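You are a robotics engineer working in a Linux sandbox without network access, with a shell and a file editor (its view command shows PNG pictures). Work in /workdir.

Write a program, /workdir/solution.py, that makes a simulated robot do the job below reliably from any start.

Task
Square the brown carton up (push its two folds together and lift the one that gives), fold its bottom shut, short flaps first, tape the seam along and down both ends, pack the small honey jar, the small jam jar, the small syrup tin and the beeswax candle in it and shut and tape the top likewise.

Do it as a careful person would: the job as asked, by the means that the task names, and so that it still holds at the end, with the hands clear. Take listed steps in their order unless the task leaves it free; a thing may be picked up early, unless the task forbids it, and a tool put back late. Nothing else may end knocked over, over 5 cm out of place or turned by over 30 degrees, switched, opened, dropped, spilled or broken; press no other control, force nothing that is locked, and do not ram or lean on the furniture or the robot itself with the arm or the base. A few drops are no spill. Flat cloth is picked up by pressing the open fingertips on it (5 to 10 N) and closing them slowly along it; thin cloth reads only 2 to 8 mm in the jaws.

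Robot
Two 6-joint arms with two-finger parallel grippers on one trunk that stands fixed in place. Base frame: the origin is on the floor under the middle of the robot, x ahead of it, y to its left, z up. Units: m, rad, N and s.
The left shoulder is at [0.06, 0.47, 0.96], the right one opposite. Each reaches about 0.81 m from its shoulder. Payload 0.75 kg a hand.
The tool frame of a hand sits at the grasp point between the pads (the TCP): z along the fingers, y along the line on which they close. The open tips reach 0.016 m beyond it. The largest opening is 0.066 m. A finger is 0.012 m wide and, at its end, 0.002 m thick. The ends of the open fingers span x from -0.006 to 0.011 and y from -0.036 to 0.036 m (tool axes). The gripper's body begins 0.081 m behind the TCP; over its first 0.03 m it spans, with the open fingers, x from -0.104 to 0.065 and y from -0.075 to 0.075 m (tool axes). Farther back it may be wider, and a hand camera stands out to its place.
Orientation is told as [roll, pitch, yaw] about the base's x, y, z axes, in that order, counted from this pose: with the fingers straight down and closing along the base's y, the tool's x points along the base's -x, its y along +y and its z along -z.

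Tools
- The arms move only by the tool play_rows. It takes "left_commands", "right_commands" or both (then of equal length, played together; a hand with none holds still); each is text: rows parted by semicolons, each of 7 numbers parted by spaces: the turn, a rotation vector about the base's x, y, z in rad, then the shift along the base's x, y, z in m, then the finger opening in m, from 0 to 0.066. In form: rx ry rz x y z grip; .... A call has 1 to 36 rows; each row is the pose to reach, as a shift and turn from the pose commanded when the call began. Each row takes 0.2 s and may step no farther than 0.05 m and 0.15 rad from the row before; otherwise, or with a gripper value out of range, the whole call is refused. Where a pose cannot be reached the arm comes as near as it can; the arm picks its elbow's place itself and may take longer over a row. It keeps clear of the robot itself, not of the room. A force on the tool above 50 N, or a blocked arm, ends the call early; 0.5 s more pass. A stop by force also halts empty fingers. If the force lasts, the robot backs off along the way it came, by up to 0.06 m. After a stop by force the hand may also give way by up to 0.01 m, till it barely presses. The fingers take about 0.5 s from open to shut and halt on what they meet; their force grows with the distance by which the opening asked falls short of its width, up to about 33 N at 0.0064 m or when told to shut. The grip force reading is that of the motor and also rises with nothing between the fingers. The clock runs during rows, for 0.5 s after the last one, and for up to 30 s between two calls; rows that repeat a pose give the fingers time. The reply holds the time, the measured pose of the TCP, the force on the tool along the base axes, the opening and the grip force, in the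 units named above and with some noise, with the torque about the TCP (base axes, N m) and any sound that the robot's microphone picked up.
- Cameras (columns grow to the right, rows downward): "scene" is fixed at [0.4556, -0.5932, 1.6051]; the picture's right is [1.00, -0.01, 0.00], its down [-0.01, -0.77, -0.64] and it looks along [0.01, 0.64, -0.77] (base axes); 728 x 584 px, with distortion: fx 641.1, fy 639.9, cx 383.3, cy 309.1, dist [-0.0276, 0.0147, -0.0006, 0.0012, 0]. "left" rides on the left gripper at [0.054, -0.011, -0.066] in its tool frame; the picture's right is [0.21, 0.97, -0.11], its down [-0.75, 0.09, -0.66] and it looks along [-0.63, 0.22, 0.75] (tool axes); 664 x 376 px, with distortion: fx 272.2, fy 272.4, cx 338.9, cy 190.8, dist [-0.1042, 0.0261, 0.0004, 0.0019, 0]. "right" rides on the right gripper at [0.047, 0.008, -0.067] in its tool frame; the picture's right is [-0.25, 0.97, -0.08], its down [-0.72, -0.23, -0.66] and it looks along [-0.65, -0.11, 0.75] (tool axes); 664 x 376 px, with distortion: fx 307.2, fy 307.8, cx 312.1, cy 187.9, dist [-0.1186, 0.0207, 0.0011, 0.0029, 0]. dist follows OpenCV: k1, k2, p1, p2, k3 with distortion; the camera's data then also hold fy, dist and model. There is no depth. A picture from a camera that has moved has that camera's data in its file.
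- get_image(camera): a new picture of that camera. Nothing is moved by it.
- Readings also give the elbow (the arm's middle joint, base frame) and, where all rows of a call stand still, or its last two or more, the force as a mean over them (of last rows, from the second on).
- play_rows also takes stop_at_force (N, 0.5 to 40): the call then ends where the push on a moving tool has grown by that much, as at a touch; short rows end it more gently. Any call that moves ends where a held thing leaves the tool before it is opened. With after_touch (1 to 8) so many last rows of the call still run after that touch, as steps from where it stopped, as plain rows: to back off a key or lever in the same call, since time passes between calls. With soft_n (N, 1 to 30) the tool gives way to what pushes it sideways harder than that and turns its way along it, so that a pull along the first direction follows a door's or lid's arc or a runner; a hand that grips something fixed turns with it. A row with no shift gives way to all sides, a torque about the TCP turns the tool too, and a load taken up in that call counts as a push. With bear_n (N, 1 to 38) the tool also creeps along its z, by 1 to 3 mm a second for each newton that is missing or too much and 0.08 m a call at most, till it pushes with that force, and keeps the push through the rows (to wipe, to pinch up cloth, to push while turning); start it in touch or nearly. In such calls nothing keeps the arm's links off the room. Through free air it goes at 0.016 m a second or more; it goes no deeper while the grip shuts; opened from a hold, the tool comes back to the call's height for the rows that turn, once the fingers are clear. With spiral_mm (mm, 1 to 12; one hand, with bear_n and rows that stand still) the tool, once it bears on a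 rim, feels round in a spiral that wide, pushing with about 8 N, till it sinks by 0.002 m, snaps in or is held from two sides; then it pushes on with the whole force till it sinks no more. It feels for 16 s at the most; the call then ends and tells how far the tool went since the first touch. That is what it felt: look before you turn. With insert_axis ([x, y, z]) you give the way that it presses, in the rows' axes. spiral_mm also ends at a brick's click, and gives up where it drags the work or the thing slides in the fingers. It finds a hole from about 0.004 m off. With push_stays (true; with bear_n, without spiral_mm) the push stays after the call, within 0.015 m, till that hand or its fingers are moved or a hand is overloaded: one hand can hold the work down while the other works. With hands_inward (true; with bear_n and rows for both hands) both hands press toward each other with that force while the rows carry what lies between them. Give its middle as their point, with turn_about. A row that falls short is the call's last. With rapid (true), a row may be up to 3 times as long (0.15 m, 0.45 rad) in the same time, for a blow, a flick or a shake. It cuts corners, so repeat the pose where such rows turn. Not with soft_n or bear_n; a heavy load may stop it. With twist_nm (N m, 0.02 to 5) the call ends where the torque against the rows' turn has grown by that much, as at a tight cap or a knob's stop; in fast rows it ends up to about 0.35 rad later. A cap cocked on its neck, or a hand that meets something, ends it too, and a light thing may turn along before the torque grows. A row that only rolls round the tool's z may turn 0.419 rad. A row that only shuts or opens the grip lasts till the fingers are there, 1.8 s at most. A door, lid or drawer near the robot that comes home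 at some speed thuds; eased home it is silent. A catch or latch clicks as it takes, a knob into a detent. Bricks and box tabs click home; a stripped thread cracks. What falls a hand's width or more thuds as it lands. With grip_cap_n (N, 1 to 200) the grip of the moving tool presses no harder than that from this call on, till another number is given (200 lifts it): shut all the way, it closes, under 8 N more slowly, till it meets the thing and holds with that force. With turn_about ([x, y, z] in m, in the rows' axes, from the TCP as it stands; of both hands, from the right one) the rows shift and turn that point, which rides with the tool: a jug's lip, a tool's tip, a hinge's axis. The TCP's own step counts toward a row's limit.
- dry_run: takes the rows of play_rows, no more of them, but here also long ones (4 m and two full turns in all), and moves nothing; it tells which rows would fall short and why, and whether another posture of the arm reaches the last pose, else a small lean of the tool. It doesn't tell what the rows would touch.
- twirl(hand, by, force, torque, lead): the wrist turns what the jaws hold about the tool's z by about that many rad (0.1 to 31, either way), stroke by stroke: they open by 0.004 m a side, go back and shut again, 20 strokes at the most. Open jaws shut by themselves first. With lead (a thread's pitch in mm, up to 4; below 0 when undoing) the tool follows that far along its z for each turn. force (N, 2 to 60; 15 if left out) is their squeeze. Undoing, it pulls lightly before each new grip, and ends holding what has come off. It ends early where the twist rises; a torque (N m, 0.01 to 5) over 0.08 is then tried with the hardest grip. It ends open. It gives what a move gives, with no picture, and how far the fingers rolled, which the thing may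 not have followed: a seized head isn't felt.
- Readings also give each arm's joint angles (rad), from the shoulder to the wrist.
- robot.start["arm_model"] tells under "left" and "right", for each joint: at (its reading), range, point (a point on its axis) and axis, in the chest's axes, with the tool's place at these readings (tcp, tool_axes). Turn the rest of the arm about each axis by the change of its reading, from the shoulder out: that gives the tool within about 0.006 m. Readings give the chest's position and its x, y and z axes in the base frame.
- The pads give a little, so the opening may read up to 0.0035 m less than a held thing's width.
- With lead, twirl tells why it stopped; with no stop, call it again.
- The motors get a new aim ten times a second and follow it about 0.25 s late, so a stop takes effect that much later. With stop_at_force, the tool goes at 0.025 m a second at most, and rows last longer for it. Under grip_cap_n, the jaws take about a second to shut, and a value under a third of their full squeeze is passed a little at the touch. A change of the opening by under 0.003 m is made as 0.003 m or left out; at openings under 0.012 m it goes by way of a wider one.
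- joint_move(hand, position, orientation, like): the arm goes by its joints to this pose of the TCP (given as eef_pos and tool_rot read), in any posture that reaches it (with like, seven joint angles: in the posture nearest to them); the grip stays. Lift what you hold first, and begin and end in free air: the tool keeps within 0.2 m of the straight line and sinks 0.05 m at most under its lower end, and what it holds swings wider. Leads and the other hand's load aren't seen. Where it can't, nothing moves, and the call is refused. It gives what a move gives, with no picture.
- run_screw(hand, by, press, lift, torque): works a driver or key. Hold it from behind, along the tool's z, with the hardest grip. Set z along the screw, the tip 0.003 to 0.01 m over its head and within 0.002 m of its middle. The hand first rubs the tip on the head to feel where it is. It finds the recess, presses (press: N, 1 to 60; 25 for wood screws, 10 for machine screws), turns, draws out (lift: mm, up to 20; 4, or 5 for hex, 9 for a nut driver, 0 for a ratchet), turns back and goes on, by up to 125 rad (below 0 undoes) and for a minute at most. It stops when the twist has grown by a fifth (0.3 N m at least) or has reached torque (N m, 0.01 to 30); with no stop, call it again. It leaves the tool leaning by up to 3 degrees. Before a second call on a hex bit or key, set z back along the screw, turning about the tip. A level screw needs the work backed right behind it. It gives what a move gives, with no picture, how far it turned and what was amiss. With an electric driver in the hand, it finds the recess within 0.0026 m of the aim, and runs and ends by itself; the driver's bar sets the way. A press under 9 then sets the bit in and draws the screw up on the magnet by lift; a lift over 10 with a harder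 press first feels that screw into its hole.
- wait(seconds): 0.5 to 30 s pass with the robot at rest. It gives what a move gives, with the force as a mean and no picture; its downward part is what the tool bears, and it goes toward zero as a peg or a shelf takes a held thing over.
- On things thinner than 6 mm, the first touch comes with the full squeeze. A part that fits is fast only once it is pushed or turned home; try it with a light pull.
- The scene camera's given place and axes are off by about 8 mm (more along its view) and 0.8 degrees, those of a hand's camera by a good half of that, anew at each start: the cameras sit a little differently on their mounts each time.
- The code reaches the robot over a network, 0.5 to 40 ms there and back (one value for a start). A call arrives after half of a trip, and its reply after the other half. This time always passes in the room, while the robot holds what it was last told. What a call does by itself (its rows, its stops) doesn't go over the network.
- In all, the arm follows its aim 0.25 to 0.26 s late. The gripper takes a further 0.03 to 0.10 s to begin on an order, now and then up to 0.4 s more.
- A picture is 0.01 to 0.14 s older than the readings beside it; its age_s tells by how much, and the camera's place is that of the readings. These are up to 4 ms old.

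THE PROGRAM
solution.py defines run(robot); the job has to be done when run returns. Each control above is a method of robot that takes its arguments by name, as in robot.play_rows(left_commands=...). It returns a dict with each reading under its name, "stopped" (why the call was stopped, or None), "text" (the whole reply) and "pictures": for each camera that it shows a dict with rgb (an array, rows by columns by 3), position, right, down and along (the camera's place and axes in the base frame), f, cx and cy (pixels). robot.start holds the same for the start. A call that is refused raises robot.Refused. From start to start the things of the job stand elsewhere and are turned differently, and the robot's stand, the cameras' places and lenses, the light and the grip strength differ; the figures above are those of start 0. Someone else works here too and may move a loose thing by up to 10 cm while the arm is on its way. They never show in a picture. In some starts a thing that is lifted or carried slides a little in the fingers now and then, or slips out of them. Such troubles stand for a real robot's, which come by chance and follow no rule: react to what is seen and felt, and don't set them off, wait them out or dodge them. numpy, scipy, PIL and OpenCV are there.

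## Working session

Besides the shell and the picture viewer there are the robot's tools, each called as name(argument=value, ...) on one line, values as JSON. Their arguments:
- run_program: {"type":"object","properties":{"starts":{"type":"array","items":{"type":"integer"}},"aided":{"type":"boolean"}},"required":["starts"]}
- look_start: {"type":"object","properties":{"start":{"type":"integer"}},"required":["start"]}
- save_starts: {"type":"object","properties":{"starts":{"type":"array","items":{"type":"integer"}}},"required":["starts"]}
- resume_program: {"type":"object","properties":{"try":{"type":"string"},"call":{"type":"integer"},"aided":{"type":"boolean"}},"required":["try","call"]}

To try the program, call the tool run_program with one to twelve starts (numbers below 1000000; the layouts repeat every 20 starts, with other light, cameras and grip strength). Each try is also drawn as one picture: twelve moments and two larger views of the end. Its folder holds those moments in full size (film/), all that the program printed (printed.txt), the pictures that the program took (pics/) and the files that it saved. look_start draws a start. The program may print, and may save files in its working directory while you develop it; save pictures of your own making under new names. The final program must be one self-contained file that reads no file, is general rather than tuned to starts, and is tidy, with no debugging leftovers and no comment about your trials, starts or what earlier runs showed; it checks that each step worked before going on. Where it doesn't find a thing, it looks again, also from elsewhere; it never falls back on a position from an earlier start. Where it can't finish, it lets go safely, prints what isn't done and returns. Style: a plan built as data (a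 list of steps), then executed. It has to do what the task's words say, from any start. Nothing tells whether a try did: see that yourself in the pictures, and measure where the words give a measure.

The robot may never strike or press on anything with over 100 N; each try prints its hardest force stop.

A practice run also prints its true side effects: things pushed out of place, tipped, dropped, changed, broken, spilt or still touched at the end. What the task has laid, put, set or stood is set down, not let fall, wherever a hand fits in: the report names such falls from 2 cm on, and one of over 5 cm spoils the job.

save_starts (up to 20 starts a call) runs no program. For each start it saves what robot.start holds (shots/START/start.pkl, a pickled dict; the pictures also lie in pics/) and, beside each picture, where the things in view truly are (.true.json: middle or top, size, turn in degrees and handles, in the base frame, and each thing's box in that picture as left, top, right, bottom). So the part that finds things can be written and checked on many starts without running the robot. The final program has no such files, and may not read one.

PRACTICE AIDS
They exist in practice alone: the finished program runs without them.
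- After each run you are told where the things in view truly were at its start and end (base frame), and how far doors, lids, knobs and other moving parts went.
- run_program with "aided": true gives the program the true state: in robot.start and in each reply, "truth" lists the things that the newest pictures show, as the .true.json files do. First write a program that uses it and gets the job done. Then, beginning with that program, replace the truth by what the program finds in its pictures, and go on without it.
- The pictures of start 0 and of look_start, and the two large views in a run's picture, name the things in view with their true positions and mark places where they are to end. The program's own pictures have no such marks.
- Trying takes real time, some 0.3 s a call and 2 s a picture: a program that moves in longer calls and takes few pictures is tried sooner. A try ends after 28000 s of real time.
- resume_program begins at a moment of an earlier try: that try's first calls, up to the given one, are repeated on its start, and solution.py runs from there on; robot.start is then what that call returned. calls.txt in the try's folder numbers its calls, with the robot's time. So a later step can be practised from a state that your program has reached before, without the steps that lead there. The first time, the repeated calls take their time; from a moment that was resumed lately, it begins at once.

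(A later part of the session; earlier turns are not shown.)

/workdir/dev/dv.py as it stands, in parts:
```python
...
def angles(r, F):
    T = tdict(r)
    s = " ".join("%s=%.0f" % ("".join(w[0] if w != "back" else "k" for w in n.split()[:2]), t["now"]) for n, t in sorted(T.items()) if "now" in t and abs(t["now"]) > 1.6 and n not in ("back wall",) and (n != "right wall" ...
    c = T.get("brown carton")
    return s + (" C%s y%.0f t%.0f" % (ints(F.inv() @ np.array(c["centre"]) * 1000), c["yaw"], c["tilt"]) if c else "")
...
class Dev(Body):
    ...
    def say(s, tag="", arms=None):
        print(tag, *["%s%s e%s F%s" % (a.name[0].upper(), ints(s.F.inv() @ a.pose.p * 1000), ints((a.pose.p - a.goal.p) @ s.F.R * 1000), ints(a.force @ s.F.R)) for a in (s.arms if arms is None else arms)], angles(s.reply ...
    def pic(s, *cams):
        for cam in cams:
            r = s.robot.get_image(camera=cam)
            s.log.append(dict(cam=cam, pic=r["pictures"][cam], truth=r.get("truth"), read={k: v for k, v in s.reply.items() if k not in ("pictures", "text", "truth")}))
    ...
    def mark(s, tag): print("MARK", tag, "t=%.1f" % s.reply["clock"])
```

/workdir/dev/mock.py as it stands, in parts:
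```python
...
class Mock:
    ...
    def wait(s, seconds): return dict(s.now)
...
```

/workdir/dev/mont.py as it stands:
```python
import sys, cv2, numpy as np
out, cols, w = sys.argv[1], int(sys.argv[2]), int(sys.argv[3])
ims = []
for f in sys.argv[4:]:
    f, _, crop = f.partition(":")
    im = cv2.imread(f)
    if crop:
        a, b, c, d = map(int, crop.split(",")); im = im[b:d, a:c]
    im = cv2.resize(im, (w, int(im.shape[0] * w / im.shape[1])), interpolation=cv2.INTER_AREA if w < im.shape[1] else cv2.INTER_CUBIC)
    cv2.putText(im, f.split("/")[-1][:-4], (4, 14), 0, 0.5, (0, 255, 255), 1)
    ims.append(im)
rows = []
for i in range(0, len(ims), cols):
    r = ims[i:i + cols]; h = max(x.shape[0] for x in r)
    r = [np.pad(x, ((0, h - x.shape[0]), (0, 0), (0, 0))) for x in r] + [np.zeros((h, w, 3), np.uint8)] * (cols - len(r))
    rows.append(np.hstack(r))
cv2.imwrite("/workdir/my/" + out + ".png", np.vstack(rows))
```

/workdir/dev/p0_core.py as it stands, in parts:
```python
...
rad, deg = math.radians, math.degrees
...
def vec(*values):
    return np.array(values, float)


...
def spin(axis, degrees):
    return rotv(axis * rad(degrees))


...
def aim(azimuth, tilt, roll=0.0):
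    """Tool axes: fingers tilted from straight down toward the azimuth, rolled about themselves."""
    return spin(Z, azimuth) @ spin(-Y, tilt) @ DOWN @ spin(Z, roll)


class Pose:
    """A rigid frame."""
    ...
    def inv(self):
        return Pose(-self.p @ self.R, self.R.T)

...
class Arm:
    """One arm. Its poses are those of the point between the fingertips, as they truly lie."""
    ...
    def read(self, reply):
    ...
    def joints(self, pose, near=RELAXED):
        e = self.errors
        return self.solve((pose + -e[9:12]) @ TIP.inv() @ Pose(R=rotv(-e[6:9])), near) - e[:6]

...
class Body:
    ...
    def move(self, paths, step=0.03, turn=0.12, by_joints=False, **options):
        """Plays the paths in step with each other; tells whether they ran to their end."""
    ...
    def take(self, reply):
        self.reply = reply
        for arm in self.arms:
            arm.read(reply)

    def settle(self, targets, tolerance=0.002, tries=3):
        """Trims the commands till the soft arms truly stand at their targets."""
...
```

resume_program(try="012_start7", call=21, aided=true)

```text
start 7: the program ran to its end; ended at 89 s after 11 calls; force stops 0; side effects: none; picture: runs/017_start7/film.png
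truly, at the start (base frame, m): brown carton middle [0.435, 0.008, 0.743], turned -102.0 degrees; small honey jar middle [0.351, 0.247, 0.775], turned -174.0 degrees; brown carton inside top [0.392, 0.017, 0.829], turned -102.0 degrees; small jam jar middle [0.483, 0.26, 0.772], turned 170.0 degrees; small syrup tin middle [0.303, -0.389, 0.776], turned 125.0 degrees; beeswax candle middle [0.565, -0.293, 0.77], turned 32.0 degrees; brown carton left bottom flap middle [0.354, 0.061, 0.75], turned to 0.0 degrees (shut 90.0, open 0.0); brown carton front bottom flap middle [0.343, 0.027, 0.743], turned to 0.0 degrees (shut 90.0, open 0.0); brown carton left wall middle [0.442, 0.042, 0.75], turned to 2.0 degrees (shut 90.0, open 0.0); brown carton back bottom flap middle [0.308, -0.139, 0.752], turned to 0.0 degrees (shut 90.0, open 0.0); brown carton right bottom flap middle [0.305, -0.174, 0.746], turned to -0.0 degrees (shut 90.0, open 0.0); brown carton back wall middle [0.4, -0.158, 0.752], turned to 178.0 degrees (shut 90.0, open 0.0); brown carton left top flap middle [0.53, 0.024, 0.75], turned to 0.0 degrees (shut 90.0, open 0.0); brown carton right wall middle [0.393, -0.193, 0.746], turned to 2.0 degrees (shut 90.0, open 0.0); brown carton front top flap middle [0.527, -0.011, 0.743], turned to 0.0 degrees (shut 90.0, open 0.0); brown carton back top flap middle [0.492, -0.178, 0.752], turned to 0.0 degrees (shut 90.0, open 0.0)
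truly, at the end (base frame, m): brown carton middle [0.422, 0.05, 0.743], turned -97.0 degrees; small honey jar middle [0.38, 0.448, 0.775], turned -140.0 degrees; brown carton inside top [0.378, 0.055, 0.829], turned -97.0 degrees; small jam jar middle [0.501, 0.449, 0.772], turned -167.0 degrees; small syrup tin middle [0.303, -0.389, 0.776], turned 125.0 degrees; beeswax candle middle [0.663, -0.355, 0.77], turned 22.0 degrees; brown carton back wall middle [0.404, -0.101, 0.822], turned to 153.6 degrees (shut 90.0, open 0.0); brown carton left wall middle [0.428, 0.094, 0.784], turned to 26.4 degrees (shut 90.0, open 0.0); brown carton right wall middle [0.398, -0.146, 0.781], turned to 26.4 degrees (shut 90.0, open 0.0); brown carton left top flap middle [0.517, 0.084, 0.784], turned to -0.0 degrees (shut 90.0, open 0.0); brown carton back top flap middle [0.497, -0.112, 0.822], turned to 0.0 degrees (shut 90.0, open 0.0); brown carton back bottom flap middle [0.311, -0.09, 0.822], turned to 0.0 degrees (shut 90.0, open 0.0); brown carton right top flap middle [0.488, -0.156, 0.781], turned to 0.0 degrees (shut 90.0, open 0.0); brown carton right bottom flap middle [0.309, -0.135, 0.781], turned to 0.0 degrees (shut 90.0, open 0.0); brown carton left bottom flap middle [0.338, 0.105, 0.784], turned to 0.1 degrees (shut 90.0, open 0.0); brown carton front bottom flap middle [0.329, 0.061, 0.743], turned to 0.2 degrees (shut 90.0, open 0.0)
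truly, parts that move: brown carton left bottom flap turns from 90 (shut) to 0 (open) degrees: 0 at the start, 0 to 0.1 on the way, 0.1 at the end; brown carton front bottom flap turns from 90 (shut) to 0 (open) degrees: 0 at the start, 0 to 0.2 on the way, 0.2 at the end; brown carton left wall turns from 90 (shut) to 0 (open) degrees: 2 at the start, 2 to 100.1 on the way, 26.4 at the end; brown carton back bottom flap turns from 90 (shut) to 0 (open) degrees: 0 at the start, 0 to 0 on the way, 0 at the end; brown carton right bottom flap turns from 90 (shut) to 0 (open) degrees: -0 at the start, -0 to -0 on the way, 0 at the end; brown carton back wall turns from 90 (shut) to 0 (open) degrees: 178 at the start, 79.9 to 178 on the way, 153.6 at the end; brown carton left top flap turns from 90 (shut) to 0 (open) degrees: 0 at the start, -0.2 to 0 on the way, -0 at the end; brown carton right wall turns from 90 (shut) to 0 (open) degrees: 2 at the start, 2 to 100.1 on the way, 26.4 at the end
resumed 012_start7 0.0003
50 R(2,-225,119) e(2,-11,-2) F(-1,-14,5) lw=45 C(3,14,1) y-102 t0
free L(7,127,63) e(7,20,5) F(-9,17,8) lw=62 C(-13,12,33) y-99 t16
on L(8,127,55) e(8,29,4) F(-10,25,9) lw=61 C(-11,11,29) y-99 t14
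a100 L(-4,147,52) e(-4,0,-7) F(5,0,-3) R(0,-98,171) e(0,-4,10) F(-4,-6,7) lw=100 C(-15,23,26) y-96 t12
rel lw=33 C(-21,31,26) y-97 t12
a112 L(-3,158,54) e(-3,-2,2) F(0,1,2) R(-2,-62,154) e(-2,-4,2) F(-4,-6,2) lw=26 C(-21,39,1) y-97 t0
rel lw=26 C(-21,39,1) y-97 t0
a124 L(-4,168,50) e(-4,-2,4) F(-8,-1,5) R(-2,-33,140) e(-2,-5,2) F(-4,-7,3) lw=26 C(-21,39,1) y-97 t0
rel lw=26 C(-21,39,1) y-97 t0
wait lw=26 C(-21,39,1) y-97 t0
MARK sq t=89.1
```

```bash
cd /workdir/dev; P=../runs/017_start7/film; ls $P; python3 mont.py a 3 400 $(ls $P/* | tail -7 | head -6 | sed 's/$/:230,150,560,440/'); cat ../runs/012_start7/printed.txt ../runs/011_start7/printed.txt | cut -c1-130 | tail -32
```

```text
00_0s.png
01_9s.png
02_20s.png
03_26s.png
04_32s.png
05_37s.png
06_49s.png
07_56s.png
08_62s.png
09_69s.png
10_89s.png
11_89s.png
50 R(3,-222,122) e(3,-10,1) F(-2,-13,6) lw=46 C(3,15,1) y-102 t0
rel lw=5 C(1,4,1) y-103 t0
rel lw=5 C(1,4,1) y-103 t0
a75 R(-2,-154,147) e(-2,-6,2) F(-6,-4,4) lw=5 C(1,4,1) y-103 t0
rel lw=5 C(1,4,1) y-103 t0
a90 R(-2,-115,152) e(-2,-5,2) F(-6,-5,4) lw=5 C(1,4,1) y-103 t0
rel lw=5 C(1,4,1) y-103 t0
a100 R(-3,-88,149) e(-3,-4,1) F(-5,-4,4) lw=5 C(1,4,1) y-103 t0
rel lw=5 C(1,4,1) y-103 t0
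wait lw=5 C(1,4,1) y-103 t0
MARK sq t=68.5
hover L(0,130,12) e(-5,1,4) F(-9,3,5) R(-1,-300,11) e(-4,-4,6) F(-5,-2,4) lw=2 C(0,0,1) y-102 t0
dn L(0,130,1) e(-5,2,6) F(-15,6,12) R(0,-300,3) e(-4,-3,7) F(-6,-4,3) lw=2 C(0,0,1) y-102 t0
a5 R(-4,-276,7) e(-4,-9,-7) F(6,-3,-6) lw=2 C(2,13,2) y-103 t0
a10 R(-4,-275,20) e(-4,-10,-7) F(7,-4,-6) lw=2 C(2,13,5) y-103 t2
a20 R(-2,-269,47) e(-2,-10,-7) F(7,-6,-4) lw=16 C(2,14,1) y-103 t0
a40 R(0,-244,95) e(0,-13,-6) F(0,-12,0) lw=34 C(3,16,1) y-103 t0
a60 R(4,-197,141) e(4,-8,4) F(-1,-10,6) lw=56 C(5,16,1) y-102 t0
a80 R(3,-142,166) e(3,-5,11) F(-5,-8,8) lw=77 C(5,16,1) y-103 t0
a90 R(3,-114,170) e(3,-4,12) F(-4,-6,9) lw=86 C(4,15,2) y-103 t1
a105 R(-1,-73,162) e(-1,-4,9) F(-6,-8,6) lw=111 C(2,-10,5) y-103 t2
a115 R(2,-53,142) e(2,-10,-1) F(-4,-16,3) lw=135 C(-1,-45,21) y-104 t5
a105 R(-2,-70,144) e(-2,-1,-9) F(4,6,-3) lw=125 C(-4,-46,4) y-104 t1
a90 R(-2,-111,151) e(-2,-1,-7) F(6,7,-4) lw=119 C(-2,-74,1) y-106 t0
a75 R(-2,-151,150) e(-2,0,-2) F(6,6,-3) lw=119 C(-3,-115,1) y-106 t0
a60 R(-3,-189,135) e(-3,0,-2) F(5,5,0) lw=129 C(-6,-176,1) y-105 t0
a45 R(0,-218,123) e(0,4,11) F(4,5,6) lw=135 C(-4,-218,1) y-104 t0
```

View /workdir/my/a.png

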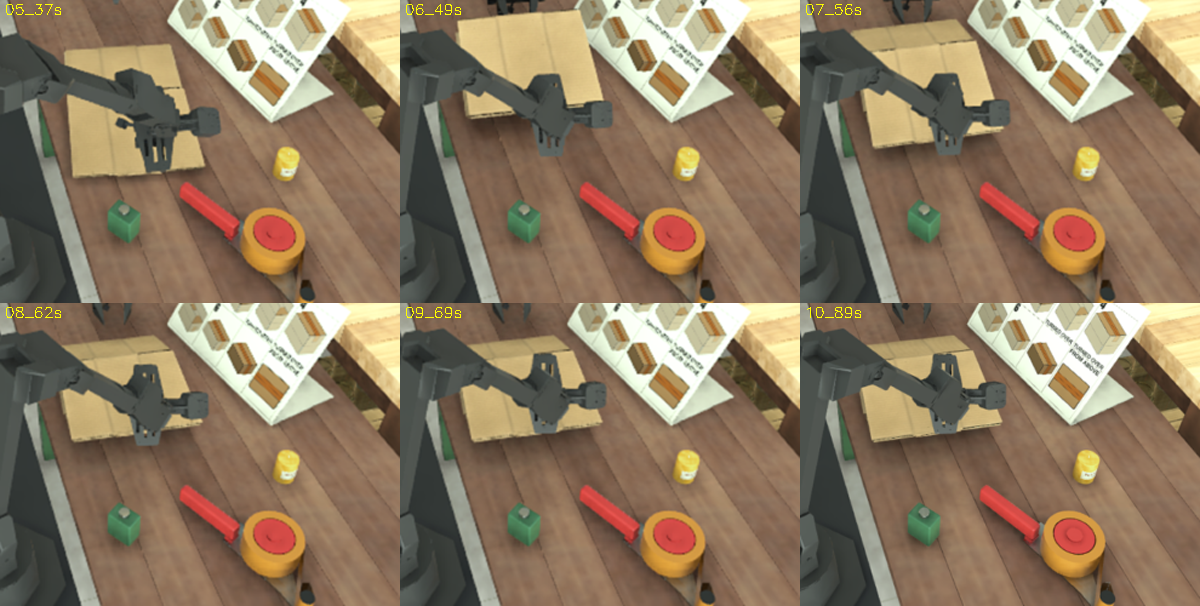

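```bash
cd /workdir/dev; cat > e8.py <<'E'
def run(robot):
    b = Dev(robot); L, R = b.arms; F = b.F
    P = lambda x, y, z, A: F @ Pose((x, y, z), A)
    arc = lambda a, r=0.155, off=0.0: P(0, -0.11 - r * math.cos(rad(a)) - off * math.sin(rad(a)), r * math.sin(rad(a)) - off * math.cos(rad(a)), aim(90, 30 + min(a, 90) * 0.4, 90))
    def go(a0, a1, r=0.15): b.move({R: [arc(a, r) for a in np.linspace(a0, a1, 9)[1:]]}, step=0.015)
    b.move({R: [arc(a) for a in (5, 10, 20, 30, 40, 50)]}, step=0.012)
    for top, hold in ((94, 0), (94, 30), (106, 0), (115, 0)):
        go(50, top); b.say("a%d" % top, [R])
        if hold: b.take(robot.wait(seconds=hold))
        if top > 100:
            b.move({R: [R.goal + F.R @ vec(0, -0.02, 0.005), arc(70)]}); b.say(" 70", [])
            go(70, 15, 0.155)
        else: go(top, 15, 0.155)
        b.say(" rel", []); b.take(robot.wait(seconds=5)); b.say(" wait", [])
        go(15, 50)
E
./mk p0_core.py dv.py e8.py; ./cn 012 41.8
```

```text
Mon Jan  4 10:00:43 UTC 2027
21 41.8 s play_rows
mock ok, 42 s, min wrist 0.41
```

resume_program(try="012_start7", call=21, aided=true)

```text
start 7: the program ran to its end; ended at 135 s after 20 calls; force stops 4, the hardest at 73 N; side effects: gift carton right is still touched; gift carton back is still touched; picture: runs/018_start7/film.png
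truly, at the start (base frame, m): brown carton middle [0.435, 0.008, 0.743], turned -102.0 degrees; small honey jar middle [0.351, 0.247, 0.775], turned -174.0 degrees; brown carton inside top [0.392, 0.017, 0.829], turned -102.0 degrees; small jam jar middle [0.483, 0.26, 0.772], turned 170.0 degrees; small syrup tin middle [0.303, -0.389, 0.776], turned 125.0 degrees; beeswax candle middle [0.565, -0.293, 0.77], turned 32.0 degrees; brown carton left bottom flap middle [0.354, 0.061, 0.75], turned to 0.0 degrees (shut 90.0, open 0.0); brown carton front bottom flap middle [0.343, 0.027, 0.743], turned to 0.0 degrees (shut 90.0, open 0.0); brown carton left wall middle [0.442, 0.042, 0.75], turned to 2.0 degrees (shut 90.0, open 0.0); brown carton back bottom flap middle [0.308, -0.139, 0.752], turned to 0.0 degrees (shut 90.0, open 0.0); brown carton right bottom flap middle [0.305, -0.174, 0.746], turned to -0.0 degrees (shut 90.0, open 0.0); brown carton back wall middle [0.4, -0.158, 0.752], turned to 178.0 degrees (shut 90.0, open 0.0); brown carton left top flap middle [0.53, 0.024, 0.75], turned to 0.0 degrees (shut 90.0, open 0.0); brown carton right wall middle [0.393, -0.193, 0.746], turned to 2.0 degrees (shut 90.0, open 0.0); brown carton front top flap middle [0.527, -0.011, 0.743], turned to 0.0 degrees (shut 90.0, open 0.0); brown carton back top flap middle [0.492, -0.178, 0.752], turned to 0.0 degrees (shut 90.0, open 0.0)
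truly, at the end (base frame, m): brown carton middle [0.407, -0.212, 0.743], turned -104.0 degrees; small honey jar middle [0.38, 0.448, 0.775], turned -140.0 degrees; brown carton inside top [0.363, -0.201, 0.829], turned -104.0 degrees; small jam jar middle [0.501, 0.449, 0.772], turned -167.0 degrees; small syrup tin middle [0.303, -0.389, 0.776], turned 125.0 degrees; beeswax candle middle [0.663, -0.355, 0.77], turned 22.0 degrees; brown carton right wall middle [0.392, -0.271, 0.806], turned to 135.0 degrees (shut 90.0, open 0.0); brown carton right top flap middle [0.479, -0.292, 0.806], turned to 0.5 degrees (shut 90.0, open 0.0); brown carton right bottom flap middle [0.305, -0.25, 0.806], turned to -0.0 degrees (shut 90.0, open 0.0); brown carton back wall middle [0.435, -0.095, 0.866], turned to 45.0 degrees (shut 90.0, open 0.0); brown carton back top flap middle [0.526, -0.117, 0.866], turned to 0.0 degrees (shut 90.0, open 0.0); brown carton back bottom flap middle [0.344, -0.072, 0.866], turned to 0.0 degrees (shut 90.0, open 0.0); brown carton front top flap middle [0.498, -0.234, 0.743], turned to 0.0 degrees (shut 90.0, open 0.0); brown carton front bottom flap middle [0.315, -0.189, 0.743], turned to 0.0 degrees (shut 90.0, open 0.0); brown carton left wall middle [0.45, -0.035, 0.803], turned to 135.0 degrees (shut 90.0, open 0.0); brown carton left top flap middle [0.537, -0.057, 0.803], turned to -0.0 degrees (shut 90.0, open 0.0)
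truly, parts that move: brown carton left bottom flap turns from 90 (shut) to 0 (open) degrees: 0 at the start, 0 to 0 on the way, -0 at the end; brown carton front bottom flap turns from 90 (shut) to 0 (open) degrees: 0 at the start, 0 to 0 on the way, 0 at the end; brown carton left wall turns from 90 (shut) to 0 (open) degrees: 2 at the start, 2 to 135 on the way, 135 at the end; brown carton back bottom flap turns from 90 (shut) to 0 (open) degrees: 0 at the start, 0 to 0 on the way, 0 at the end; brown carton right bottom flap turns from 90 (shut) to 0 (open) degrees: -0 at the start, -0 to -0 on the way, -0 at the end; brown carton back wall turns from 90 (shut) to 0 (open) degrees: 178 at the start, 45 to 178 on the way, 45 at the end; brown carton left top flap turns from 90 (shut) to 0 (open) degrees: 0 at the start, 0 to 0 on the way, -0 at the end; brown carton right wall turns from 90 (shut) to 0 (open) degrees: 2 at the start, 2 to 135 on the way, 135 at the end
resumed 012_start7 0.0003
a94 R(6,-101,171) e(6,-2,21) F(-1,-6,13) lw=91 C(5,16,2) y-102 t1
 rel lw=17 C(5,17,1) y-102 t0
 wait lw=17 C(5,17,1) y-102 t0
a94 R(5,-102,171) e(5,-3,21) F(-1,-6,12) lw=90 C(5,19,2) y-102 t1
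 rel lw=18 C(5,19,1) y-102 t0
 wait lw=17 C(5,19,1) y-102 t0
a106 R(-1,-71,153) e(-1,-2,8) F(-4,-5,5) lw=117 C(0,-31,1) y-103 t0
 70 lw=124 C(0,-138,1) y-104 t0
TEXT stopped in row 15 (right hand): the force on the tool passed its limit at 69 N (the readings are from after the stop); the commanded pose is now the m
 rel lw=135 C(9,-225,1) y-105 t0
 wait lw=135 C(9,-225,1) y-105 t0
TEXT stopped in row 6 (right hand): the force on the tool passed its limit at 60 N (the readings are from after the stop); the commanded pose is now the me
a115 R(3,-55,130) e(3,-9,-6) F(-4,-16,4) lw=135 C(7,-50,8) y-102 t4
 70 lw=129 C(3,-151,1) y-103 t0
TEXT stopped in row 15 (right hand): the force on the tool passed its limit at 73 N (the readings are from after the stop); the commanded pose is now the m
 rel lw=134 C(14,-220,1) y-104 t0
 wait lw=134 C(14,-220,1) y-104 t0
TEXT stopped in row 6 (right hand): the force on the tool passed its limit at 68 N (the readings are from after the stop); the commanded pose is now the me
```

```bash
cd /workdir/dev
cat > e9.py <<'E'
def run(robot):
    b = Dev(robot); L, R = b.arms; F = b.F
    P = lambda x, y, z, A: F @ Pose((x, y, z), A)
    AL = aim(-90, 47, 0); AR = aim(90, 35, 0); W = 0.06
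    b.move({L: [(P(0, 0.15, 0.10, AL), W)], R: [(P(0, -0.31, 0.10, AR), W)]}, by_joints=True)
    tg = {L: P(0, 0.133, 0.016, AL), R: P(0, -0.303, 0.016, AR)}
    b.move({a: [t] for a, t in tg.items()}); b.settle(tg)
    b.move({L: [L.goal + Z * -0.013], R: [R.goal + Z * -0.010]}); b.say("dn")
    b.move({R: [R.goal + F.R @ vec(0, 0.028, 0.002)]}, step=0.007); b.say("push")
    arc = lambda a, r, t: P(0, -0.115 - r * math.cos(rad(a)), r * math.sin(rad(a)), aim(90, t, 0))
    for leg in ([(5, .16, 36), (10, .16, 40), (20, .16, 55), (30, .155, 70)], [(38, .14, 78), (45, .12, 82)], [(60, .12, 85), (75, .12, 88), (85, .12, 90)]):
        b.move({R: [arc(*a) for a in leg]}, step=0.012); b.say("a%d" % leg[-1][0])
    b.mark("sq"); b.pic("scene")
    def hands(C, a, s=0.008, r=0.12):
        w, sh = 0.12 * math.sin(rad(a)) + 0.001, 0.12 * math.cos(rad(a))
        return {L: C @ Pose((0, w, s - 0.085 - sh), aim(-90, 90, 0)), R: C @ Pose((0, -w, r - 0.085 + sh), aim(90, 90, 0))}
    def go(states, **k):
        H = [hands(*s) for s in states]; b.move({a: [h[a] for h in H] for a in b.arms}, **k)
    C = lambda z, turn=0: P(0, 0.008, z, spin(Y, turn))
    go([(C(0.19), 90)]); b.say("up"); b.pic("scene")
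    go([(C(0.19, t), 90) for t in range(10, 91, 10)]); b.say("turned"); b.pic("scene"); b.mark("turned")
    go([(C(0.16, 90), a) for a in (100, 110, 120, 130, 134)]); b.say("over")
    go([(C(0.16, 90), a) for a in (120, 110, 100, 90)]); b.say("back")
    go([(C(0.128, 90), 90)]); b.say("down"); b.mark("down")
    go([(C(0.128, 90), a) for a in (80, 70)]); b.say("70")
    b.move({a: [a.goal @ Pose((0, 0, -0.05))] for a in b.arms}); b.say("free", []); b.pic("scene"); b.mark("free")
E
./mk p0_core.py dv.py e9.py; ./cn 012 34.0
```

```text
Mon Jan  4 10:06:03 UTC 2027
15 34.0 s play_rows
mock ok, 26 s, min wrist 0.43
```

resume_program(try="012_start7", call=15, aided=true)

```text
start 7: the program ran to its end; ended at 60 s after 19 calls; force stops 0; side effects: none; picture: runs/019_start7/film.png
truly, at the start (base frame, m): brown carton middle [0.435, 0.008, 0.743], turned -102.0 degrees; small honey jar middle [0.351, 0.247, 0.775], turned -174.0 degrees; brown carton inside top [0.392, 0.017, 0.829], turned -102.0 degrees; small jam jar middle [0.483, 0.26, 0.772], turned 170.0 degrees; small syrup tin middle [0.303, -0.389, 0.776], turned 125.0 degrees; beeswax candle middle [0.565, -0.293, 0.77], turned 32.0 degrees; brown carton left bottom flap middle [0.354, 0.061, 0.75], turned to 0.0 degrees (shut 90.0, open 0.0); brown carton front bottom flap middle [0.343, 0.027, 0.743], turned to 0.0 degrees (shut 90.0, open 0.0); brown carton left wall middle [0.442, 0.042, 0.75], turned to 2.0 degrees (shut 90.0, open 0.0); brown carton back bottom flap middle [0.308, -0.139, 0.752], turned to 0.0 degrees (shut 90.0, open 0.0); brown carton right bottom flap middle [0.305, -0.174, 0.746], turned to -0.0 degrees (shut 90.0, open 0.0); brown carton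 back wall middle [0.4, -0.158, 0.752], turned to 178.0 degrees (shut 90.0, open 0.0); brown carton left top flap middle [0.53, 0.024, 0.75], turned to 0.0 degrees (shut 90.0, open 0.0); brown carton right wall middle [0.393, -0.193, 0.746], turned to 2.0 degrees (shut 90.0, open 0.0); brown carton front top flap middle [0.527, -0.011, 0.743], turned to 0.0 degrees (shut 90.0, open 0.0); brown carton back top flap middle [0.492, -0.178, 0.752], turned to 0.0 degrees (shut 90.0, open 0.0)
truly, at the end (base frame, m): brown carton middle [0.44, 0.019, 0.743], turned -103.0 degrees; small honey jar middle [0.38, 0.448, 0.775], turned -140.0 degrees; brown carton inside top [0.396, 0.029, 0.829], turned -103.0 degrees; small jam jar middle [0.501, 0.449, 0.772], turned -167.0 degrees; small syrup tin middle [0.303, -0.389, 0.776], turned 125.0 degrees; beeswax candle middle [0.663, -0.355, 0.77], turned 22.0 degrees; brown carton back top flap middle [0.494, -0.168, 0.752], turned to 0.0 degrees (shut 90.0, open 0.0); brown carton right top flap middle [0.483, -0.201, 0.746], turned to -0.0 degrees (shut 90.0, open 0.0); brown carton back wall middle [0.403, -0.147, 0.752], turned to 178.0 degrees (shut 90.0, open 0.0); brown carton right wall middle [0.395, -0.181, 0.746], turned to 2.0 degrees (shut 90.0, open 0.0); brown carton left bottom flap middle [0.36, 0.073, 0.75], turned to 0.0 degrees (shut 90.0, open 0.0); brown carton back bottom flap middle [0.311, -0.126, 0.752], turned to 0.0 degrees (shut 90.0, open 0.0); brown carton right bottom flap middle [0.307, -0.161, 0.746], turned to -0.0 degrees (shut 90.0, open 0.0); brown carton front bottom flap middle [0.348, 0.039, 0.743], turned to 0.0 degrees (shut 90.0, open 0.0); brown carton left wall middle [0.448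, 0.053, 0.75], turned to 2.0 degrees (shut 90.0, open 0.0); brown carton front top flap middle [0.531, -0.002, 0.743], turned to -0.0 degrees (shut 90.0, open 0.0)
truly, parts that move: brown carton left bottom flap turns from 90 (shut) to 0 (open) degrees: 0 at the start, 0 to 0 on the way, 0 at the end; brown carton front bottom flap turns from 90 (shut) to 0 (open) degrees: 0 at the start, 0 to 0 on the way, 0 at the end; brown carton left wall turns from 90 (shut) to 0 (open) degrees: 2 at the start, 2 to 2 on the way, 2 at the end; brown carton back bottom flap turns from 90 (shut) to 0 (open) degrees: 0 at the start, 0 to 0 on the way, 0 at the end; brown carton right bottom flap turns from 90 (shut) to 0 (open) degrees: -0 at the start, -0 to -0 on the way, -0 at the end; brown carton back wall turns from 90 (shut) to 0 (open) degrees: 178 at the start, 178 to 178 on the way, 178 at the end; brown carton left top flap turns from 90 (shut) to 0 (open) degrees: 0 at the start, 0 to 0 on the way, 0 at the end; brown carton right wall turns from 90 (shut) to 0 (open) degrees: 2 at the start, 2 to 2 on the way, 2 at the end
resumed 012_start7 0.0004
dn L(0,133,5) e(-7,2,6) F(-12,6,10) R(0,-302,6) e(-1,-2,8) F(2,1,3) lw=2 C(0,0,1) y-102 t0
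push L(0,133,5) e(-7,2,6) F(-13,6,10) R(-4,-280,5) e(-5,-8,5) F(-5,-8,4) lw=2 C(3,13,1) y-103 t0
a30 L(0,133,5) e(-7,2,6) F(-12,6,9) R(-4,-251,82) e(-4,-2,5) F(-3,0,4) lw=2 C(3,13,1) y-103 t0
a45 L(0,133,5) e(-7,2,6) F(-12,4,9) R(-4,-204,90) e(-4,-4,5) F(-4,-2,5) lw=2 C(3,13,1) y-103 t0
a85 L(0,133,5) e(-7,2,6) F(-12,3,8) R(-4,-129,123) e(-4,-4,3) F(-4,-4,5) lw=2 C(3,13,1) y-103 t0
MARK sq t=47.8
up L(-4,128,115) e(-4,-1,2) F(-7,0,5) R(-1,-115,214) e(-1,-2,-11) F(2,1,-6) lw=2 C(3,12,1) y-103 t0
turned L(-78,129,182) e(-1,0,-8) F(7,0,-8) R(31,-115,192) e(-4,-2,2) F(-5,-3,4) lw=2 C(3,12,1) y-103 t0
MARK turned t=53.9
over L(2,97,162) e(-4,2,2) F(-10,2,5) R(-49,-81,153) e(-1,-2,-7) F(4,3,-6) lw=2 C(3,12,1) y-103 t0
back L(-78,127,150) e(-1,-2,-10) F(7,-1,-8) R(31,-115,163) e(-4,-2,3) F(-6,-3,4) lw=2 C(3,12,1) y-103 t0
down L(-81,129,133) e(-4,0,5) F(-7,0,5) R(31,-115,131) e(-4,-2,3) F(-5,-3,5) lw=2 C(3,12,1) y-103 t0
MARK down t=57.8
70 L(-120,123,121) e(-2,1,-7) F(6,-1,-9) R(71,-108,131) e(-5,-3,3) F(-6,-3,4) lw=2 C(3,12,1) y-103 t0
free lw=2 C(3,12,1) y-103 t0
MARK free t=59.6
```

```bash
cd /workdir/dev; sed -i 's/vec(0, 0.028, 0.002)/vec(0, 0.042, 0.002)/; s/P(0, -0.115 - r/P(0, -0.105 - r/; s/C = lambda z, turn=0: P(0, 0.008/C = lambda z, turn=0: P(0, 0.012/' e9.py; ./mk p0_core.py dv.py e9.py
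```

```text
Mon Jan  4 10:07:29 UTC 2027
```

resume_program(try="012_start7", call=15, aided=true)

```text
start 7: the program ran to its end; ended at 60 s after 19 calls; force stops 0; side effects: none; picture: runs/020_start7/film.png
truly, at the start (base frame, m): brown carton middle [0.435, 0.008, 0.743], turned -102.0 degrees; small honey jar middle [0.351, 0.247, 0.775], turned -174.0 degrees; brown carton inside top [0.392, 0.017, 0.829], turned -102.0 degrees; small jam jar middle [0.483, 0.26, 0.772], turned 170.0 degrees; small syrup tin middle [0.303, -0.389, 0.776], turned 125.0 degrees; beeswax candle middle [0.565, -0.293, 0.77], turned 32.0 degrees; brown carton left bottom flap middle [0.354, 0.061, 0.75], turned to 0.0 degrees (shut 90.0, open 0.0); brown carton front bottom flap middle [0.343, 0.027, 0.743], turned to 0.0 degrees (shut 90.0, open 0.0); brown carton left wall middle [0.442, 0.042, 0.75], turned to 2.0 degrees (shut 90.0, open 0.0); brown carton back bottom flap middle [0.308, -0.139, 0.752], turned to 0.0 degrees (shut 90.0, open 0.0); brown carton right bottom flap middle [0.305, -0.174, 0.746], turned to -0.0 degrees (shut 90.0, open 0.0); brown carton back wall middle [0.4, -0.158, 0.752], turned to 178.0 degrees (shut 90.0, open 0.0); brown carton left top flap middle [0.53, 0.024, 0.75], turned to 0.0 degrees (shut 90.0, open 0.0); brown carton right wall middle [0.393, -0.193, 0.746], turned to 2.0 degrees (shut 90.0, open 0.0); brown carton front top flap middle [0.527, -0.011, 0.743], turned to 0.0 degrees (shut 90.0, open 0.0); brown carton back top flap middle [0.492, -0.178, 0.752], turned to 0.0 degrees (shut 90.0, open 0.0)
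truly, at the end (base frame, m): small honey jar middle [0.38, 0.448, 0.775], turned -140.0 degrees; brown carton inside top [0.4, 0.032, 0.829], turned -103.0 degrees; small jam jar middle [0.501, 0.449, 0.772], turned -167.0 degrees; small syrup tin middle [0.303, -0.389, 0.776], turned 125.0 degrees; beeswax candle middle [0.663, -0.355, 0.77], turned 22.0 degrees; brown carton back top flap middle [0.497, -0.165, 0.752], turned to 0.0 degrees (shut 90.0, open 0.0); brown carton back wall middle [0.405, -0.144, 0.752], turned to 178.0 degrees (shut 90.0, open 0.0); brown carton right wall middle [0.398, -0.178, 0.746], turned to 2.0 degrees (shut 90.0, open 0.0); brown carton left bottom flap middle [0.363, 0.076, 0.75], turned to 0.0 degrees (shut 90.0, open 0.0); brown carton back bottom flap middle [0.314, -0.123, 0.752], turned to 0.0 degrees (shut 90.0, open 0.0); brown carton right bottom flap middle [0.31, -0.158, 0.746], turned to -0.0 degrees (shut 90.0, open 0.0); brown carton front bottom flap middle [0.352, 0.043, 0.743], turned to 0.0 degrees (shut 90.0, open 0.0); brown carton left wall middle [0.451, 0.056, 0.75], turned to 2.0 degrees (shut 90.0, open 0.0); brown carton front top flap middle [0.535, 0.001, 0.743], turned to 0.0 degrees (shut 90.0, open 0.0); brown carton left top flap middle [0.539, 0.036, 0.75], turned to 0.0 degrees (shut 90.0, open 0.0); carton leaflet middle [0.757, 0.004, 0.874], turned -78.0 degrees
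truly, parts that move: brown carton left bottom flap turns from 90 (shut) to 0 (open) degrees: 0 at the start, 0 to 0 on the way, 0 at the end; brown carton front bottom flap turns from 90 (shut) to 0 (open) degrees: 0 at the start, 0 to 0 on the way, 0 at the end; brown carton left wall turns from 90 (shut) to 0 (open) degrees: 2 at the start, 2 to 2 on the way, 2 at the end; brown carton back bottom flap turns from 90 (shut) to 0 (open) degrees: 0 at the start, 0 to 0 on the way, 0 at the end; brown carton right bottom flap turns from 90 (shut) to 0 (open) degrees: -0 at the start, -0 to -0 on the way, -0 at the end; brown carton back wall turns from 90 (shut) to 0 (open) degrees: 178 at the start, 178 to 178 on the way, 178 at the end; brown carton left top flap turns from 90 (shut) to 0 (open) degrees: 0 at the start, 0 to 0 on the way, 0 at the end; brown carton right wall turns from 90 (shut) to 0 (open) degrees: 2 at the start, 2 to 2 on the way, 2 at the end
resumed 012_start7 0.0004
dn L(-1,133,5) e(-7,2,5) F(-10,4,7) R(-2,-304,6) e(-4,-4,7) F(-3,-1,4) lw=2
push L(3,140,5) e(-2,9,5) F(-9,10,10) R(0,-271,6) e(-2,-14,5) F(-4,-18,11) lw=2
a30 L(4,141,5) e(-2,10,5) F(-9,9,9) R(-4,-241,82) e(-4,-2,5) F(-3,0,4) lw=2
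a45 L(4,141,5) e(-2,10,5) F(-8,8,9) R(-4,-194,89) e(-4,-4,4) F(-4,-3,4) lw=2
a85 L(4,141,5) e(-2,10,5) F(-9,8,8) R(-3,-119,122) e(-3,-4,2) F(-4,-4,4) lw=2
MARK sq t=48.4
up L(-3,132,117) e(-3,-1,4) F(-1,-1,4) R(0,-111,214) e(0,-2,-11) F(4,3,-6) lw=2
turned L(-77,134,182) e(0,1,-8) F(8,0,-7) R(31,-111,192) e(-4,-2,2) F(-6,-2,4) lw=2
MARK turned t=54.6
over L(2,101,162) e(-4,1,2) F(-9,3,5) R(-49,-78,152) e(-1,-2,-8) F(4,4,-7) lw=2
back L(-78,132,150) e(-1,-1,-10) F(7,-1,-8) R(30,-111,164) e(-5,-2,4) F(-5,-4,5) lw=2
down L(-81,133,133) e(-4,0,5) F(-7,0,4) R(31,-112,132) e(-4,-3,4) F(-5,-3,5) lw=2
MARK down t=58.5
70 L(-120,127,120) e(-2,1,-8) F(6,-1,-9) R(71,-105,131) e(-5,-3,3) F(-7,-4,4) lw=2
free lw=2
MARK free t=60.3
```

```bash
cd /workdir/dev; python3 - <<'E'
s=open('e9.py').read()
s=s.replace("([(5, .16, 36), (10, .16, 40), (20, .16, 55), (30, .155, 70)],","([(3, .148, 35), (12, .148, 35)], [(20, .148, 50), (30, .148, 70)],")
s=s.replace("""b.say("a%d" % leg[-1][0])\n""","""b.say("a%d" % leg[-1][0])\n        if leg[-1][0] > 20 and "w=2" in (angles(b.reply, F) + " ").replace("w=2 ", "w=2!") and "w=2!" in (angles(b.reply, F) + " ").replace("w=2 ", "w=2!"): return\n""")
open('e9.py','w').write(s)
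E
./mk p0_core.py dv.py e9.py
```

```text
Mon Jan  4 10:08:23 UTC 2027
```

resume_program(try="012_start7", call=15, aided=true)

```text
start 7: the program ran to its end; ended at 60 s after 20 calls; force stops 0; side effects: none; picture: runs/021_start7/film.png
truly, at the start (base frame, m): brown carton middle [0.435, 0.008, 0.743], turned -102.0 degrees; small honey jar middle [0.351, 0.247, 0.775], turned -174.0 degrees; brown carton inside top [0.392, 0.017, 0.829], turned -102.0 degrees; small jam jar middle [0.483, 0.26, 0.772], turned 170.0 degrees; small syrup tin middle [0.303, -0.389, 0.776], turned 125.0 degrees; beeswax candle middle [0.565, -0.293, 0.77], turned 32.0 degrees; brown carton left bottom flap middle [0.354, 0.061, 0.75], turned to 0.0 degrees (shut 90.0, open 0.0); brown carton front bottom flap middle [0.343, 0.027, 0.743], turned to 0.0 degrees (shut 90.0, open 0.0); brown carton left wall middle [0.442, 0.042, 0.75], turned to 2.0 degrees (shut 90.0, open 0.0); brown carton back bottom flap middle [0.308, -0.139, 0.752], turned to 0.0 degrees (shut 90.0, open 0.0); brown carton right bottom flap middle [0.305, -0.174, 0.746], turned to -0.0 degrees (shut 90.0, open 0.0); brown carton back wall middle [0.4, -0.158, 0.752], turned to 178.0 degrees (shut 90.0, open 0.0); brown carton left top flap middle [0.53, 0.024, 0.75], turned to 0.0 degrees (shut 90.0, open 0.0); brown carton right wall middle [0.393, -0.193, 0.746], turned to 2.0 degrees (shut 90.0, open 0.0); brown carton front top flap middle [0.527, -0.011, 0.743], turned to 0.0 degrees (shut 90.0, open 0.0); brown carton back top flap middle [0.492, -0.178, 0.752], turned to 0.0 degrees (shut 90.0, open 0.0)
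truly, at the end (base frame, m): small honey jar middle [0.38, 0.448, 0.775], turned -140.0 degrees; brown carton inside top [0.426, 0.189, 0.829], turned -106.0 degrees; small jam jar middle [0.501, 0.449, 0.772], turned -167.0 degrees; small syrup tin middle [0.303, -0.389, 0.776], turned 125.0 degrees; beeswax candle middle [0.663, -0.355, 0.77], turned 22.0 degrees; brown carton left bottom flap middle [0.393, 0.236, 0.752], turned to 0.3 degrees (shut 90.0, open 0.0); brown carton front bottom flap middle [0.379, 0.203, 0.743], turned to -0.0 degrees (shut 90.0, open 0.0); brown carton left wall middle [0.479, 0.21, 0.752], turned to 4.0 degrees (shut 90.0, open 0.0); brown carton right top flap middle [0.498, -0.045, 0.749], turned to -0.0 degrees (shut 90.0, open 0.0); brown carton back top flap middle [0.512, -0.013, 0.758], turned to 0.4 degrees (shut 90.0, open 0.0); brown carton right wall middle [0.412, -0.02, 0.749], turned to 4.0 degrees (shut 90.0, open 0.0); brown carton back bottom flap middle [0.331, 0.04, 0.758], turned to 0.4 degrees (shut 90.0, open 0.0); brown carton back wall middle [0.422, 0.014, 0.758], turned to 176.0 degrees (shut 90.0, open 0.0); brown carton left top flap middle [0.565, 0.185, 0.752], turned to 0.3 degrees (shut 90.0, open 0.0); brown carton front top flap middle [0.559, 0.15, 0.743], turned to -0.0 degrees (shut 90.0, open 0.0); carton leaflet middle [0.757, 0.004, 0.874], turned -79.0 degrees
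truly, parts that move: brown carton left bottom flap turns from 90 (shut) to 0 (open) degrees: 0 at the start, 0 to 0.3 on the way, 0.3 at the end; brown carton front bottom flap turns from 90 (shut) to 0 (open) degrees: 0 at the start, 0 to 0 on the way, -0 at the end; brown carton left wall turns from 90 (shut) to 0 (open) degrees: 2 at the start, 2 to 18.8 on the way, 4 at the end; brown carton back bottom flap turns from 90 (shut) to 0 (open) degrees: 0 at the start, 0 to 0.4 on the way, 0.4 at the end; brown carton right bottom flap turns from 90 (shut) to 0 (open) degrees: -0 at the start, -0 to -0 on the way, 0 at the end; brown carton back wall turns from 90 (shut) to 0 (open) degrees: 178 at the start, 161.2 to 178 on the way, 176 at the end; brown carton left top flap turns from 90 (shut) to 0 (open) degrees: 0 at the start, 0 to 0.3 on the way, 0.3 at the end; brown carton right wall turns from 90 (shut) to 0 (open) degrees: 2 at the start, 2 to 18.8 on the way, 4 at the end
resumed 012_start7 0.0004
dn L(0,133,5) e(-7,2,6) F(-11,6,10) R(0,-302,7) e(-1,-2,9) F(2,1,3) lw=2
push L(4,140,6) e(-2,9,6) F(-10,10,11) R(-1,-273,2) e(-3,-15,2) F(-5,-17,5) lw=2
a12 L(5,142,5) e(-1,11,6) F(-8,13,12) R(-7,-270,17) e(-7,-21,-14) F(1,-16,-6) lw=2
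a30 L(4,137,5) e(-2,6,6) F(-8,5,9) R(-1,-237,80) e(-1,-4,6) F(1,-2,3) lw=19
a45 L(4,137,5) e(-2,6,6) F(-8,8,8) R(-4,-194,89) e(-4,-4,4) F(-4,-4,5) lw=17
a85 L(4,137,5) e(-2,6,6) F(-8,6,8) R(-4,-119,121) e(-4,-4,2) F(-4,-3,5) lw=11
MARK sq t=48.4
up L(-4,132,115) e(-4,-1,2) F(-9,0,4) R(-1,-112,214) e(-1,-3,-11) F(2,1,-6) lw=4
turned L(-78,134,183) e(-1,1,-7) F(7,0,-8) R(31,-110,192) e(-4,-1,2) F(-7,-3,4) lw=4
MARK turned t=54.5
over L(2,101,163) e(-4,2,3) F(-10,2,4) R(-50,-78,153) e(-1,-3,-7) F(5,4,-6) lw=4
back L(-78,131,152) e(-1,-2,-8) F(8,-2,-7) R(30,-111,163) e(-5,-2,3) F(-6,-4,4) lw=4
down L(-80,132,134) e(-3,-1,6) F(-8,-1,6) R(30,-112,130) e(-5,-3,2) F(-5,-3,6) lw=4
MARK down t=58.5
70 L(-119,126,121) e(-1,1,-7) F(7,-1,-8) R(71,-103,131) e(-5,-2,3) F(-6,-4,5) lw=4
free lw=4
MARK free t=60.3
```

```bash
cd /workdir/dev; P=../runs/021_start7; ls $P/film $P/pics; python3 mont.py a 3 400 $(ls $P/film/* | tail -6 | head -4 | sed 's/$/:230,130,560,420/') $(ls $P/pics/*scene.png | head -2 | sed 's/$/:230,130,560,420/')
```

```text
../runs/021_start7/film:
00_32s.png
01_37s.png
02_43s.png
03_43s.png
04_48s.png
05_48s.png
06_50s.png
07_54s.png
08_60s.png
09_60s.png
10_60s.png
11_60s.png

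../runs/021_start7/pics:
035_scene.json
035_scene.png
037_scene.json
037_scene.png
039_scene.json
039_scene.png
046_scene.json
046_scene.png
```

View /workdir/my/a.png

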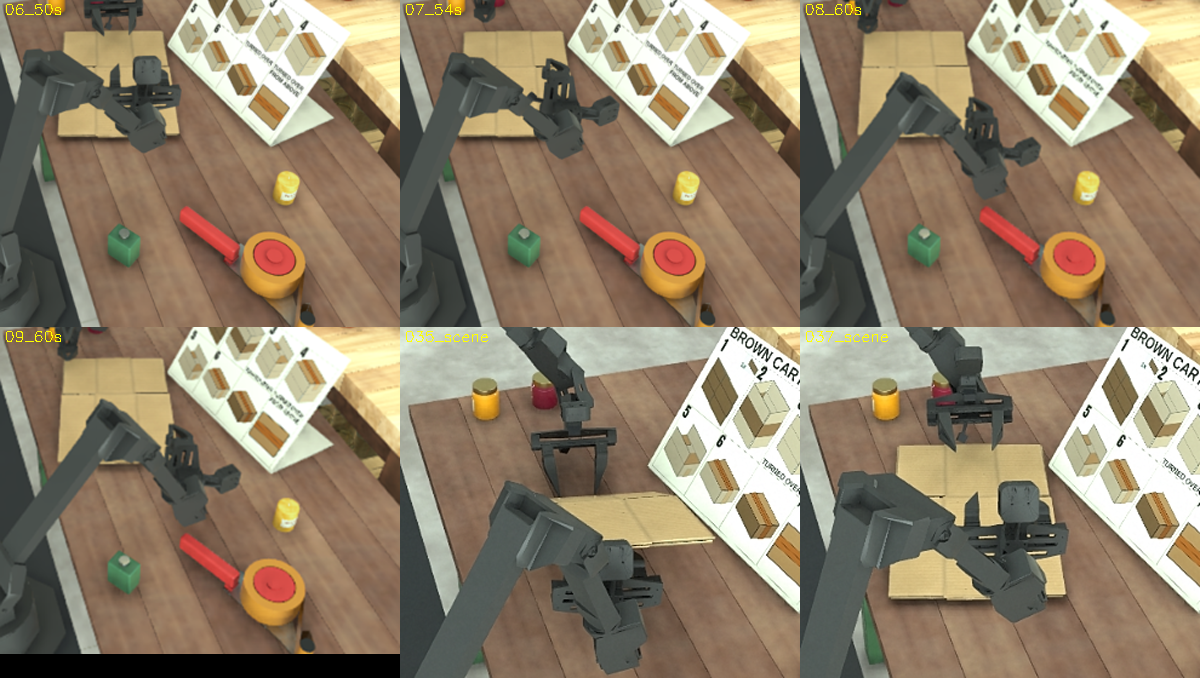

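```bash
cd /workdir/dev; cat > e9.py <<'E'
def diag(a, r=0.162): return math.hypot(0.243 + r * math.cos(rad(a)), r * math.sin(rad(a)))
def run(robot):
    b = Dev(robot); L, R = b.arms; F = b.F
    P = lambda x, y, z, A: F @ Pose((x, y, z), A)
    AL = aim(-90, 47, 0); AR = aim(90, 42, -90); W = 0.06; V = 0.034
    low = Pose((0, 0, 0)); 
    side = -np.sign(AR[2, 1]); LOW = Pose((0, side * V / 2, 0)).inv()
    b.move({L: [(P(0, 0.15, 0.10, AL), W)], R: [(P(0, -0.31, 0.10, AR), V)]}, by_joints=True)
    tg = {L: P(0, 0.133, 0.016, AL), R: P(0, -0.298, 0.014, AR) @ LOW}
    b.move({a: [t] for a, t in tg.items()}); b.settle(tg)
    b.move({L: [L.goal + Z * -0.015], R: [R.goal + Z * -0.010]}); b.say("dn")
    b.move({R: [R.goal + F.R @ vec(0, 0.045, 0.002)]}, step=0.007); b.say("push")
    arc = lambda a, r: P(0, -0.105 - r * math.cos(rad(a)), 0.004 + r * math.sin(rad(a)), aim(90, 42 + a * 0.2, -90)) @ Pose((0, 0, 0.02))
    b.move({R: [R.goal + F.R @ vec(0, 0.006, 0.035)]}, step=0.012); b.say("lift")
    for leg in ([20, 30, 45], [60, 75, 90]):
        b.move({R: [arc(a, 0.17) + F.R @ vec(0, 0.008, 0) for a in leg]}, step=0.015); b.say("a%d" % leg[-1])
    b.mark("sq"); b.pic("scene")
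    def hands(a, z, slope, turn=0, tl=90):
        A = P(0, 0.137 - (diag(90) - diag(a)) / 2, z, spin(Y, turn))
        return {L: A @ Pose(R=aim(-90, tl, 0)), R: A @ Pose(diag(a) * vec(0, -math.cos(rad(slope)), math.sin(rad(slope))), aim(90, 90 - slope * 0.85, -90)) @ Pose((0, 0, V / 2 / math.tan(rad(a / 2)) + 0.005))}
    def go(*states, **k):
        H = [hands(*s) for s in states]; b.move({a: [h[a] for h in H] for a in b.arms}, **k)
    go((98, 0.02, 35, 0, 57), (108, 0.045, 32, 0, 72), step=0.015); b.say("off")
    go((115, 0.10, 20), (115, 0.19, 0)); b.say("up"); b.pic("scene")
    go(*[(115, 0.19, 0, t) for t in range(10, 91, 10)]); b.say("turned"); b.pic("scene"); b.mark("turned")
    go((125, 0.16, 0, 90), (136, 0.16, 0, 90)); b.say("over")
    go((115, 0.15, 15, 90)); b.say("back")
    go((110, 0.126, 20, 90)); b.say("down"); b.mark("down")
    go((90, 0.126, 30, 90), (65, 0.126, 30, 90)); b.say("65")
    b.move({a: [a.goal @ Pose((0, 0, -0.05))] for a in b.arms}); b.say("free", []); b.pic("scene"); b.mark("free")
E
./mk p0_core.py dv.py e9.py; ./cn 012 34.0
```

```text
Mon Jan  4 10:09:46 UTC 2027
15 34.0 s play_rows

off L(-6,113,40) e(-6,-1,-5) F(1,1,-7) R(-3,-81,141) e(-3,-1,-27) F(0,0,-4) rw=2 C(0,0,1) y-102 t0
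up L(-6,104,185) e(-6,-1,-5) F(1,1,-7) R(-4,-110,162) e(-4,-3,-28) F(0,0,-4) rw=2 C(0,0,1) y-102 t0

[(334, 'go(*[(115, 0.19, 0, t) for t in range(10, 91, 10)]); b.say("turned"); b.pic("scene"); b.mark("turned")'), (331, 'H = [hands(*s) for s in states]; b.move({a: [h[a] for h in H] for a in b.arms}, **k)')] Trouble('the right arm does not reach [ 0.413 -0.097  0.932] (joints [0.5  0.47 2.15 2.23 1.18 3.08])')
```

```bash
cd /workdir/dev; sed -i 's/42, -90)/42, 90)/; s/0.2, -90)/0.2, 90)/; s/0.85, -90)/0.85, 90)/' e9.py; ./mk p0_core.py dv.py e9.py; ./cn 012 34.0; cat > q.py <<'E'
import pickle, runpy, sys, numpy as np
globals().update(runpy.run_path("/workdir/dev/p0_core.py"))
np.set_printoptions(suppress=True, precision=2, linewidth=200)
st = pickle.load(open("/workdir/shots/7/start.pkl", "rb")); L, R = Arm("left", st), Arm("right", st)
E
python3 - <<'E'
exec(open('/workdir/dev/q.py').read())
for r in (-90,0,90,180): print(r, R.joints(Pose((.42,-.11,.9),aim(78,90,r))), L.joints(Pose((.46,.13,.9),aim(-102,90,r))))
E
```

```text
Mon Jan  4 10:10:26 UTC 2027
15 34.0 s play_rows
(-6,-1,-4) F(1,1,-7) R(51,-103,123) e(-5,-3,-27) F(0,0,-4) rw=2 C(0,0,1) y-102 t0
down L(-6,111,122) e(-6,-1,-4) F(1,1,-7) R(73,-102,99) e(-5,-3,-27) F(0,0,-4) rw=2 C(0,0,1) y-102 t0
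MARK down t=25.5

[(338, 'go((90, 0.126, 30, 90), (65, 0.126, 30, 90)); b.say("65")'), (331, 'H = [hands(*s) for s in states]; b.move({a: [h[a] for h in H] for a in b.arms}, **k)')] Trouble('the right arm does not reach [ 0.569 -0.129  0.868] (joints [0.24 1.26 0.73 1.57 1.53 1.21])')
-90 [0.45 0.61 2.1  2.18 1.31 1.92] [-0.28  0.83  1.56 -1.62  1.52  0.82]
0 [ 0.44  0.6   2.09  2.17  1.31 -2.78] [-0.28  0.81  1.58 -1.62  1.52  2.4 ]
90 [ 0.44  0.61  2.08  2.17  1.31 -1.21] [-0.28  0.82  1.59 -1.62  1.52 -2.31]
180 [0.44 0.62 2.09 2.18 1.31 0.35] [-0.28  0.83  1.58 -1.62  1.52 -0.74]
```

```bash
cd /workdir/dev; python3 - <<'E'
s=open('e9.py').read()
s=s.replace("A = P(0, 0.137","A = P(-math.sin(rad(turn)) * math.sin(rad(slope)) * diag(a) / 2, 0.137").replace("90 - slope * 0.85","90 - slope * (0.85 - turn / 200)")
open('e9.py','w').write(s)
E
./mk p0_core.py dv.py e9.py; ./cn 012 34.0
```

```text
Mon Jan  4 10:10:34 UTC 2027
15 34.0 s play_rows
mock ok, 27 s, min wrist 0.54
```

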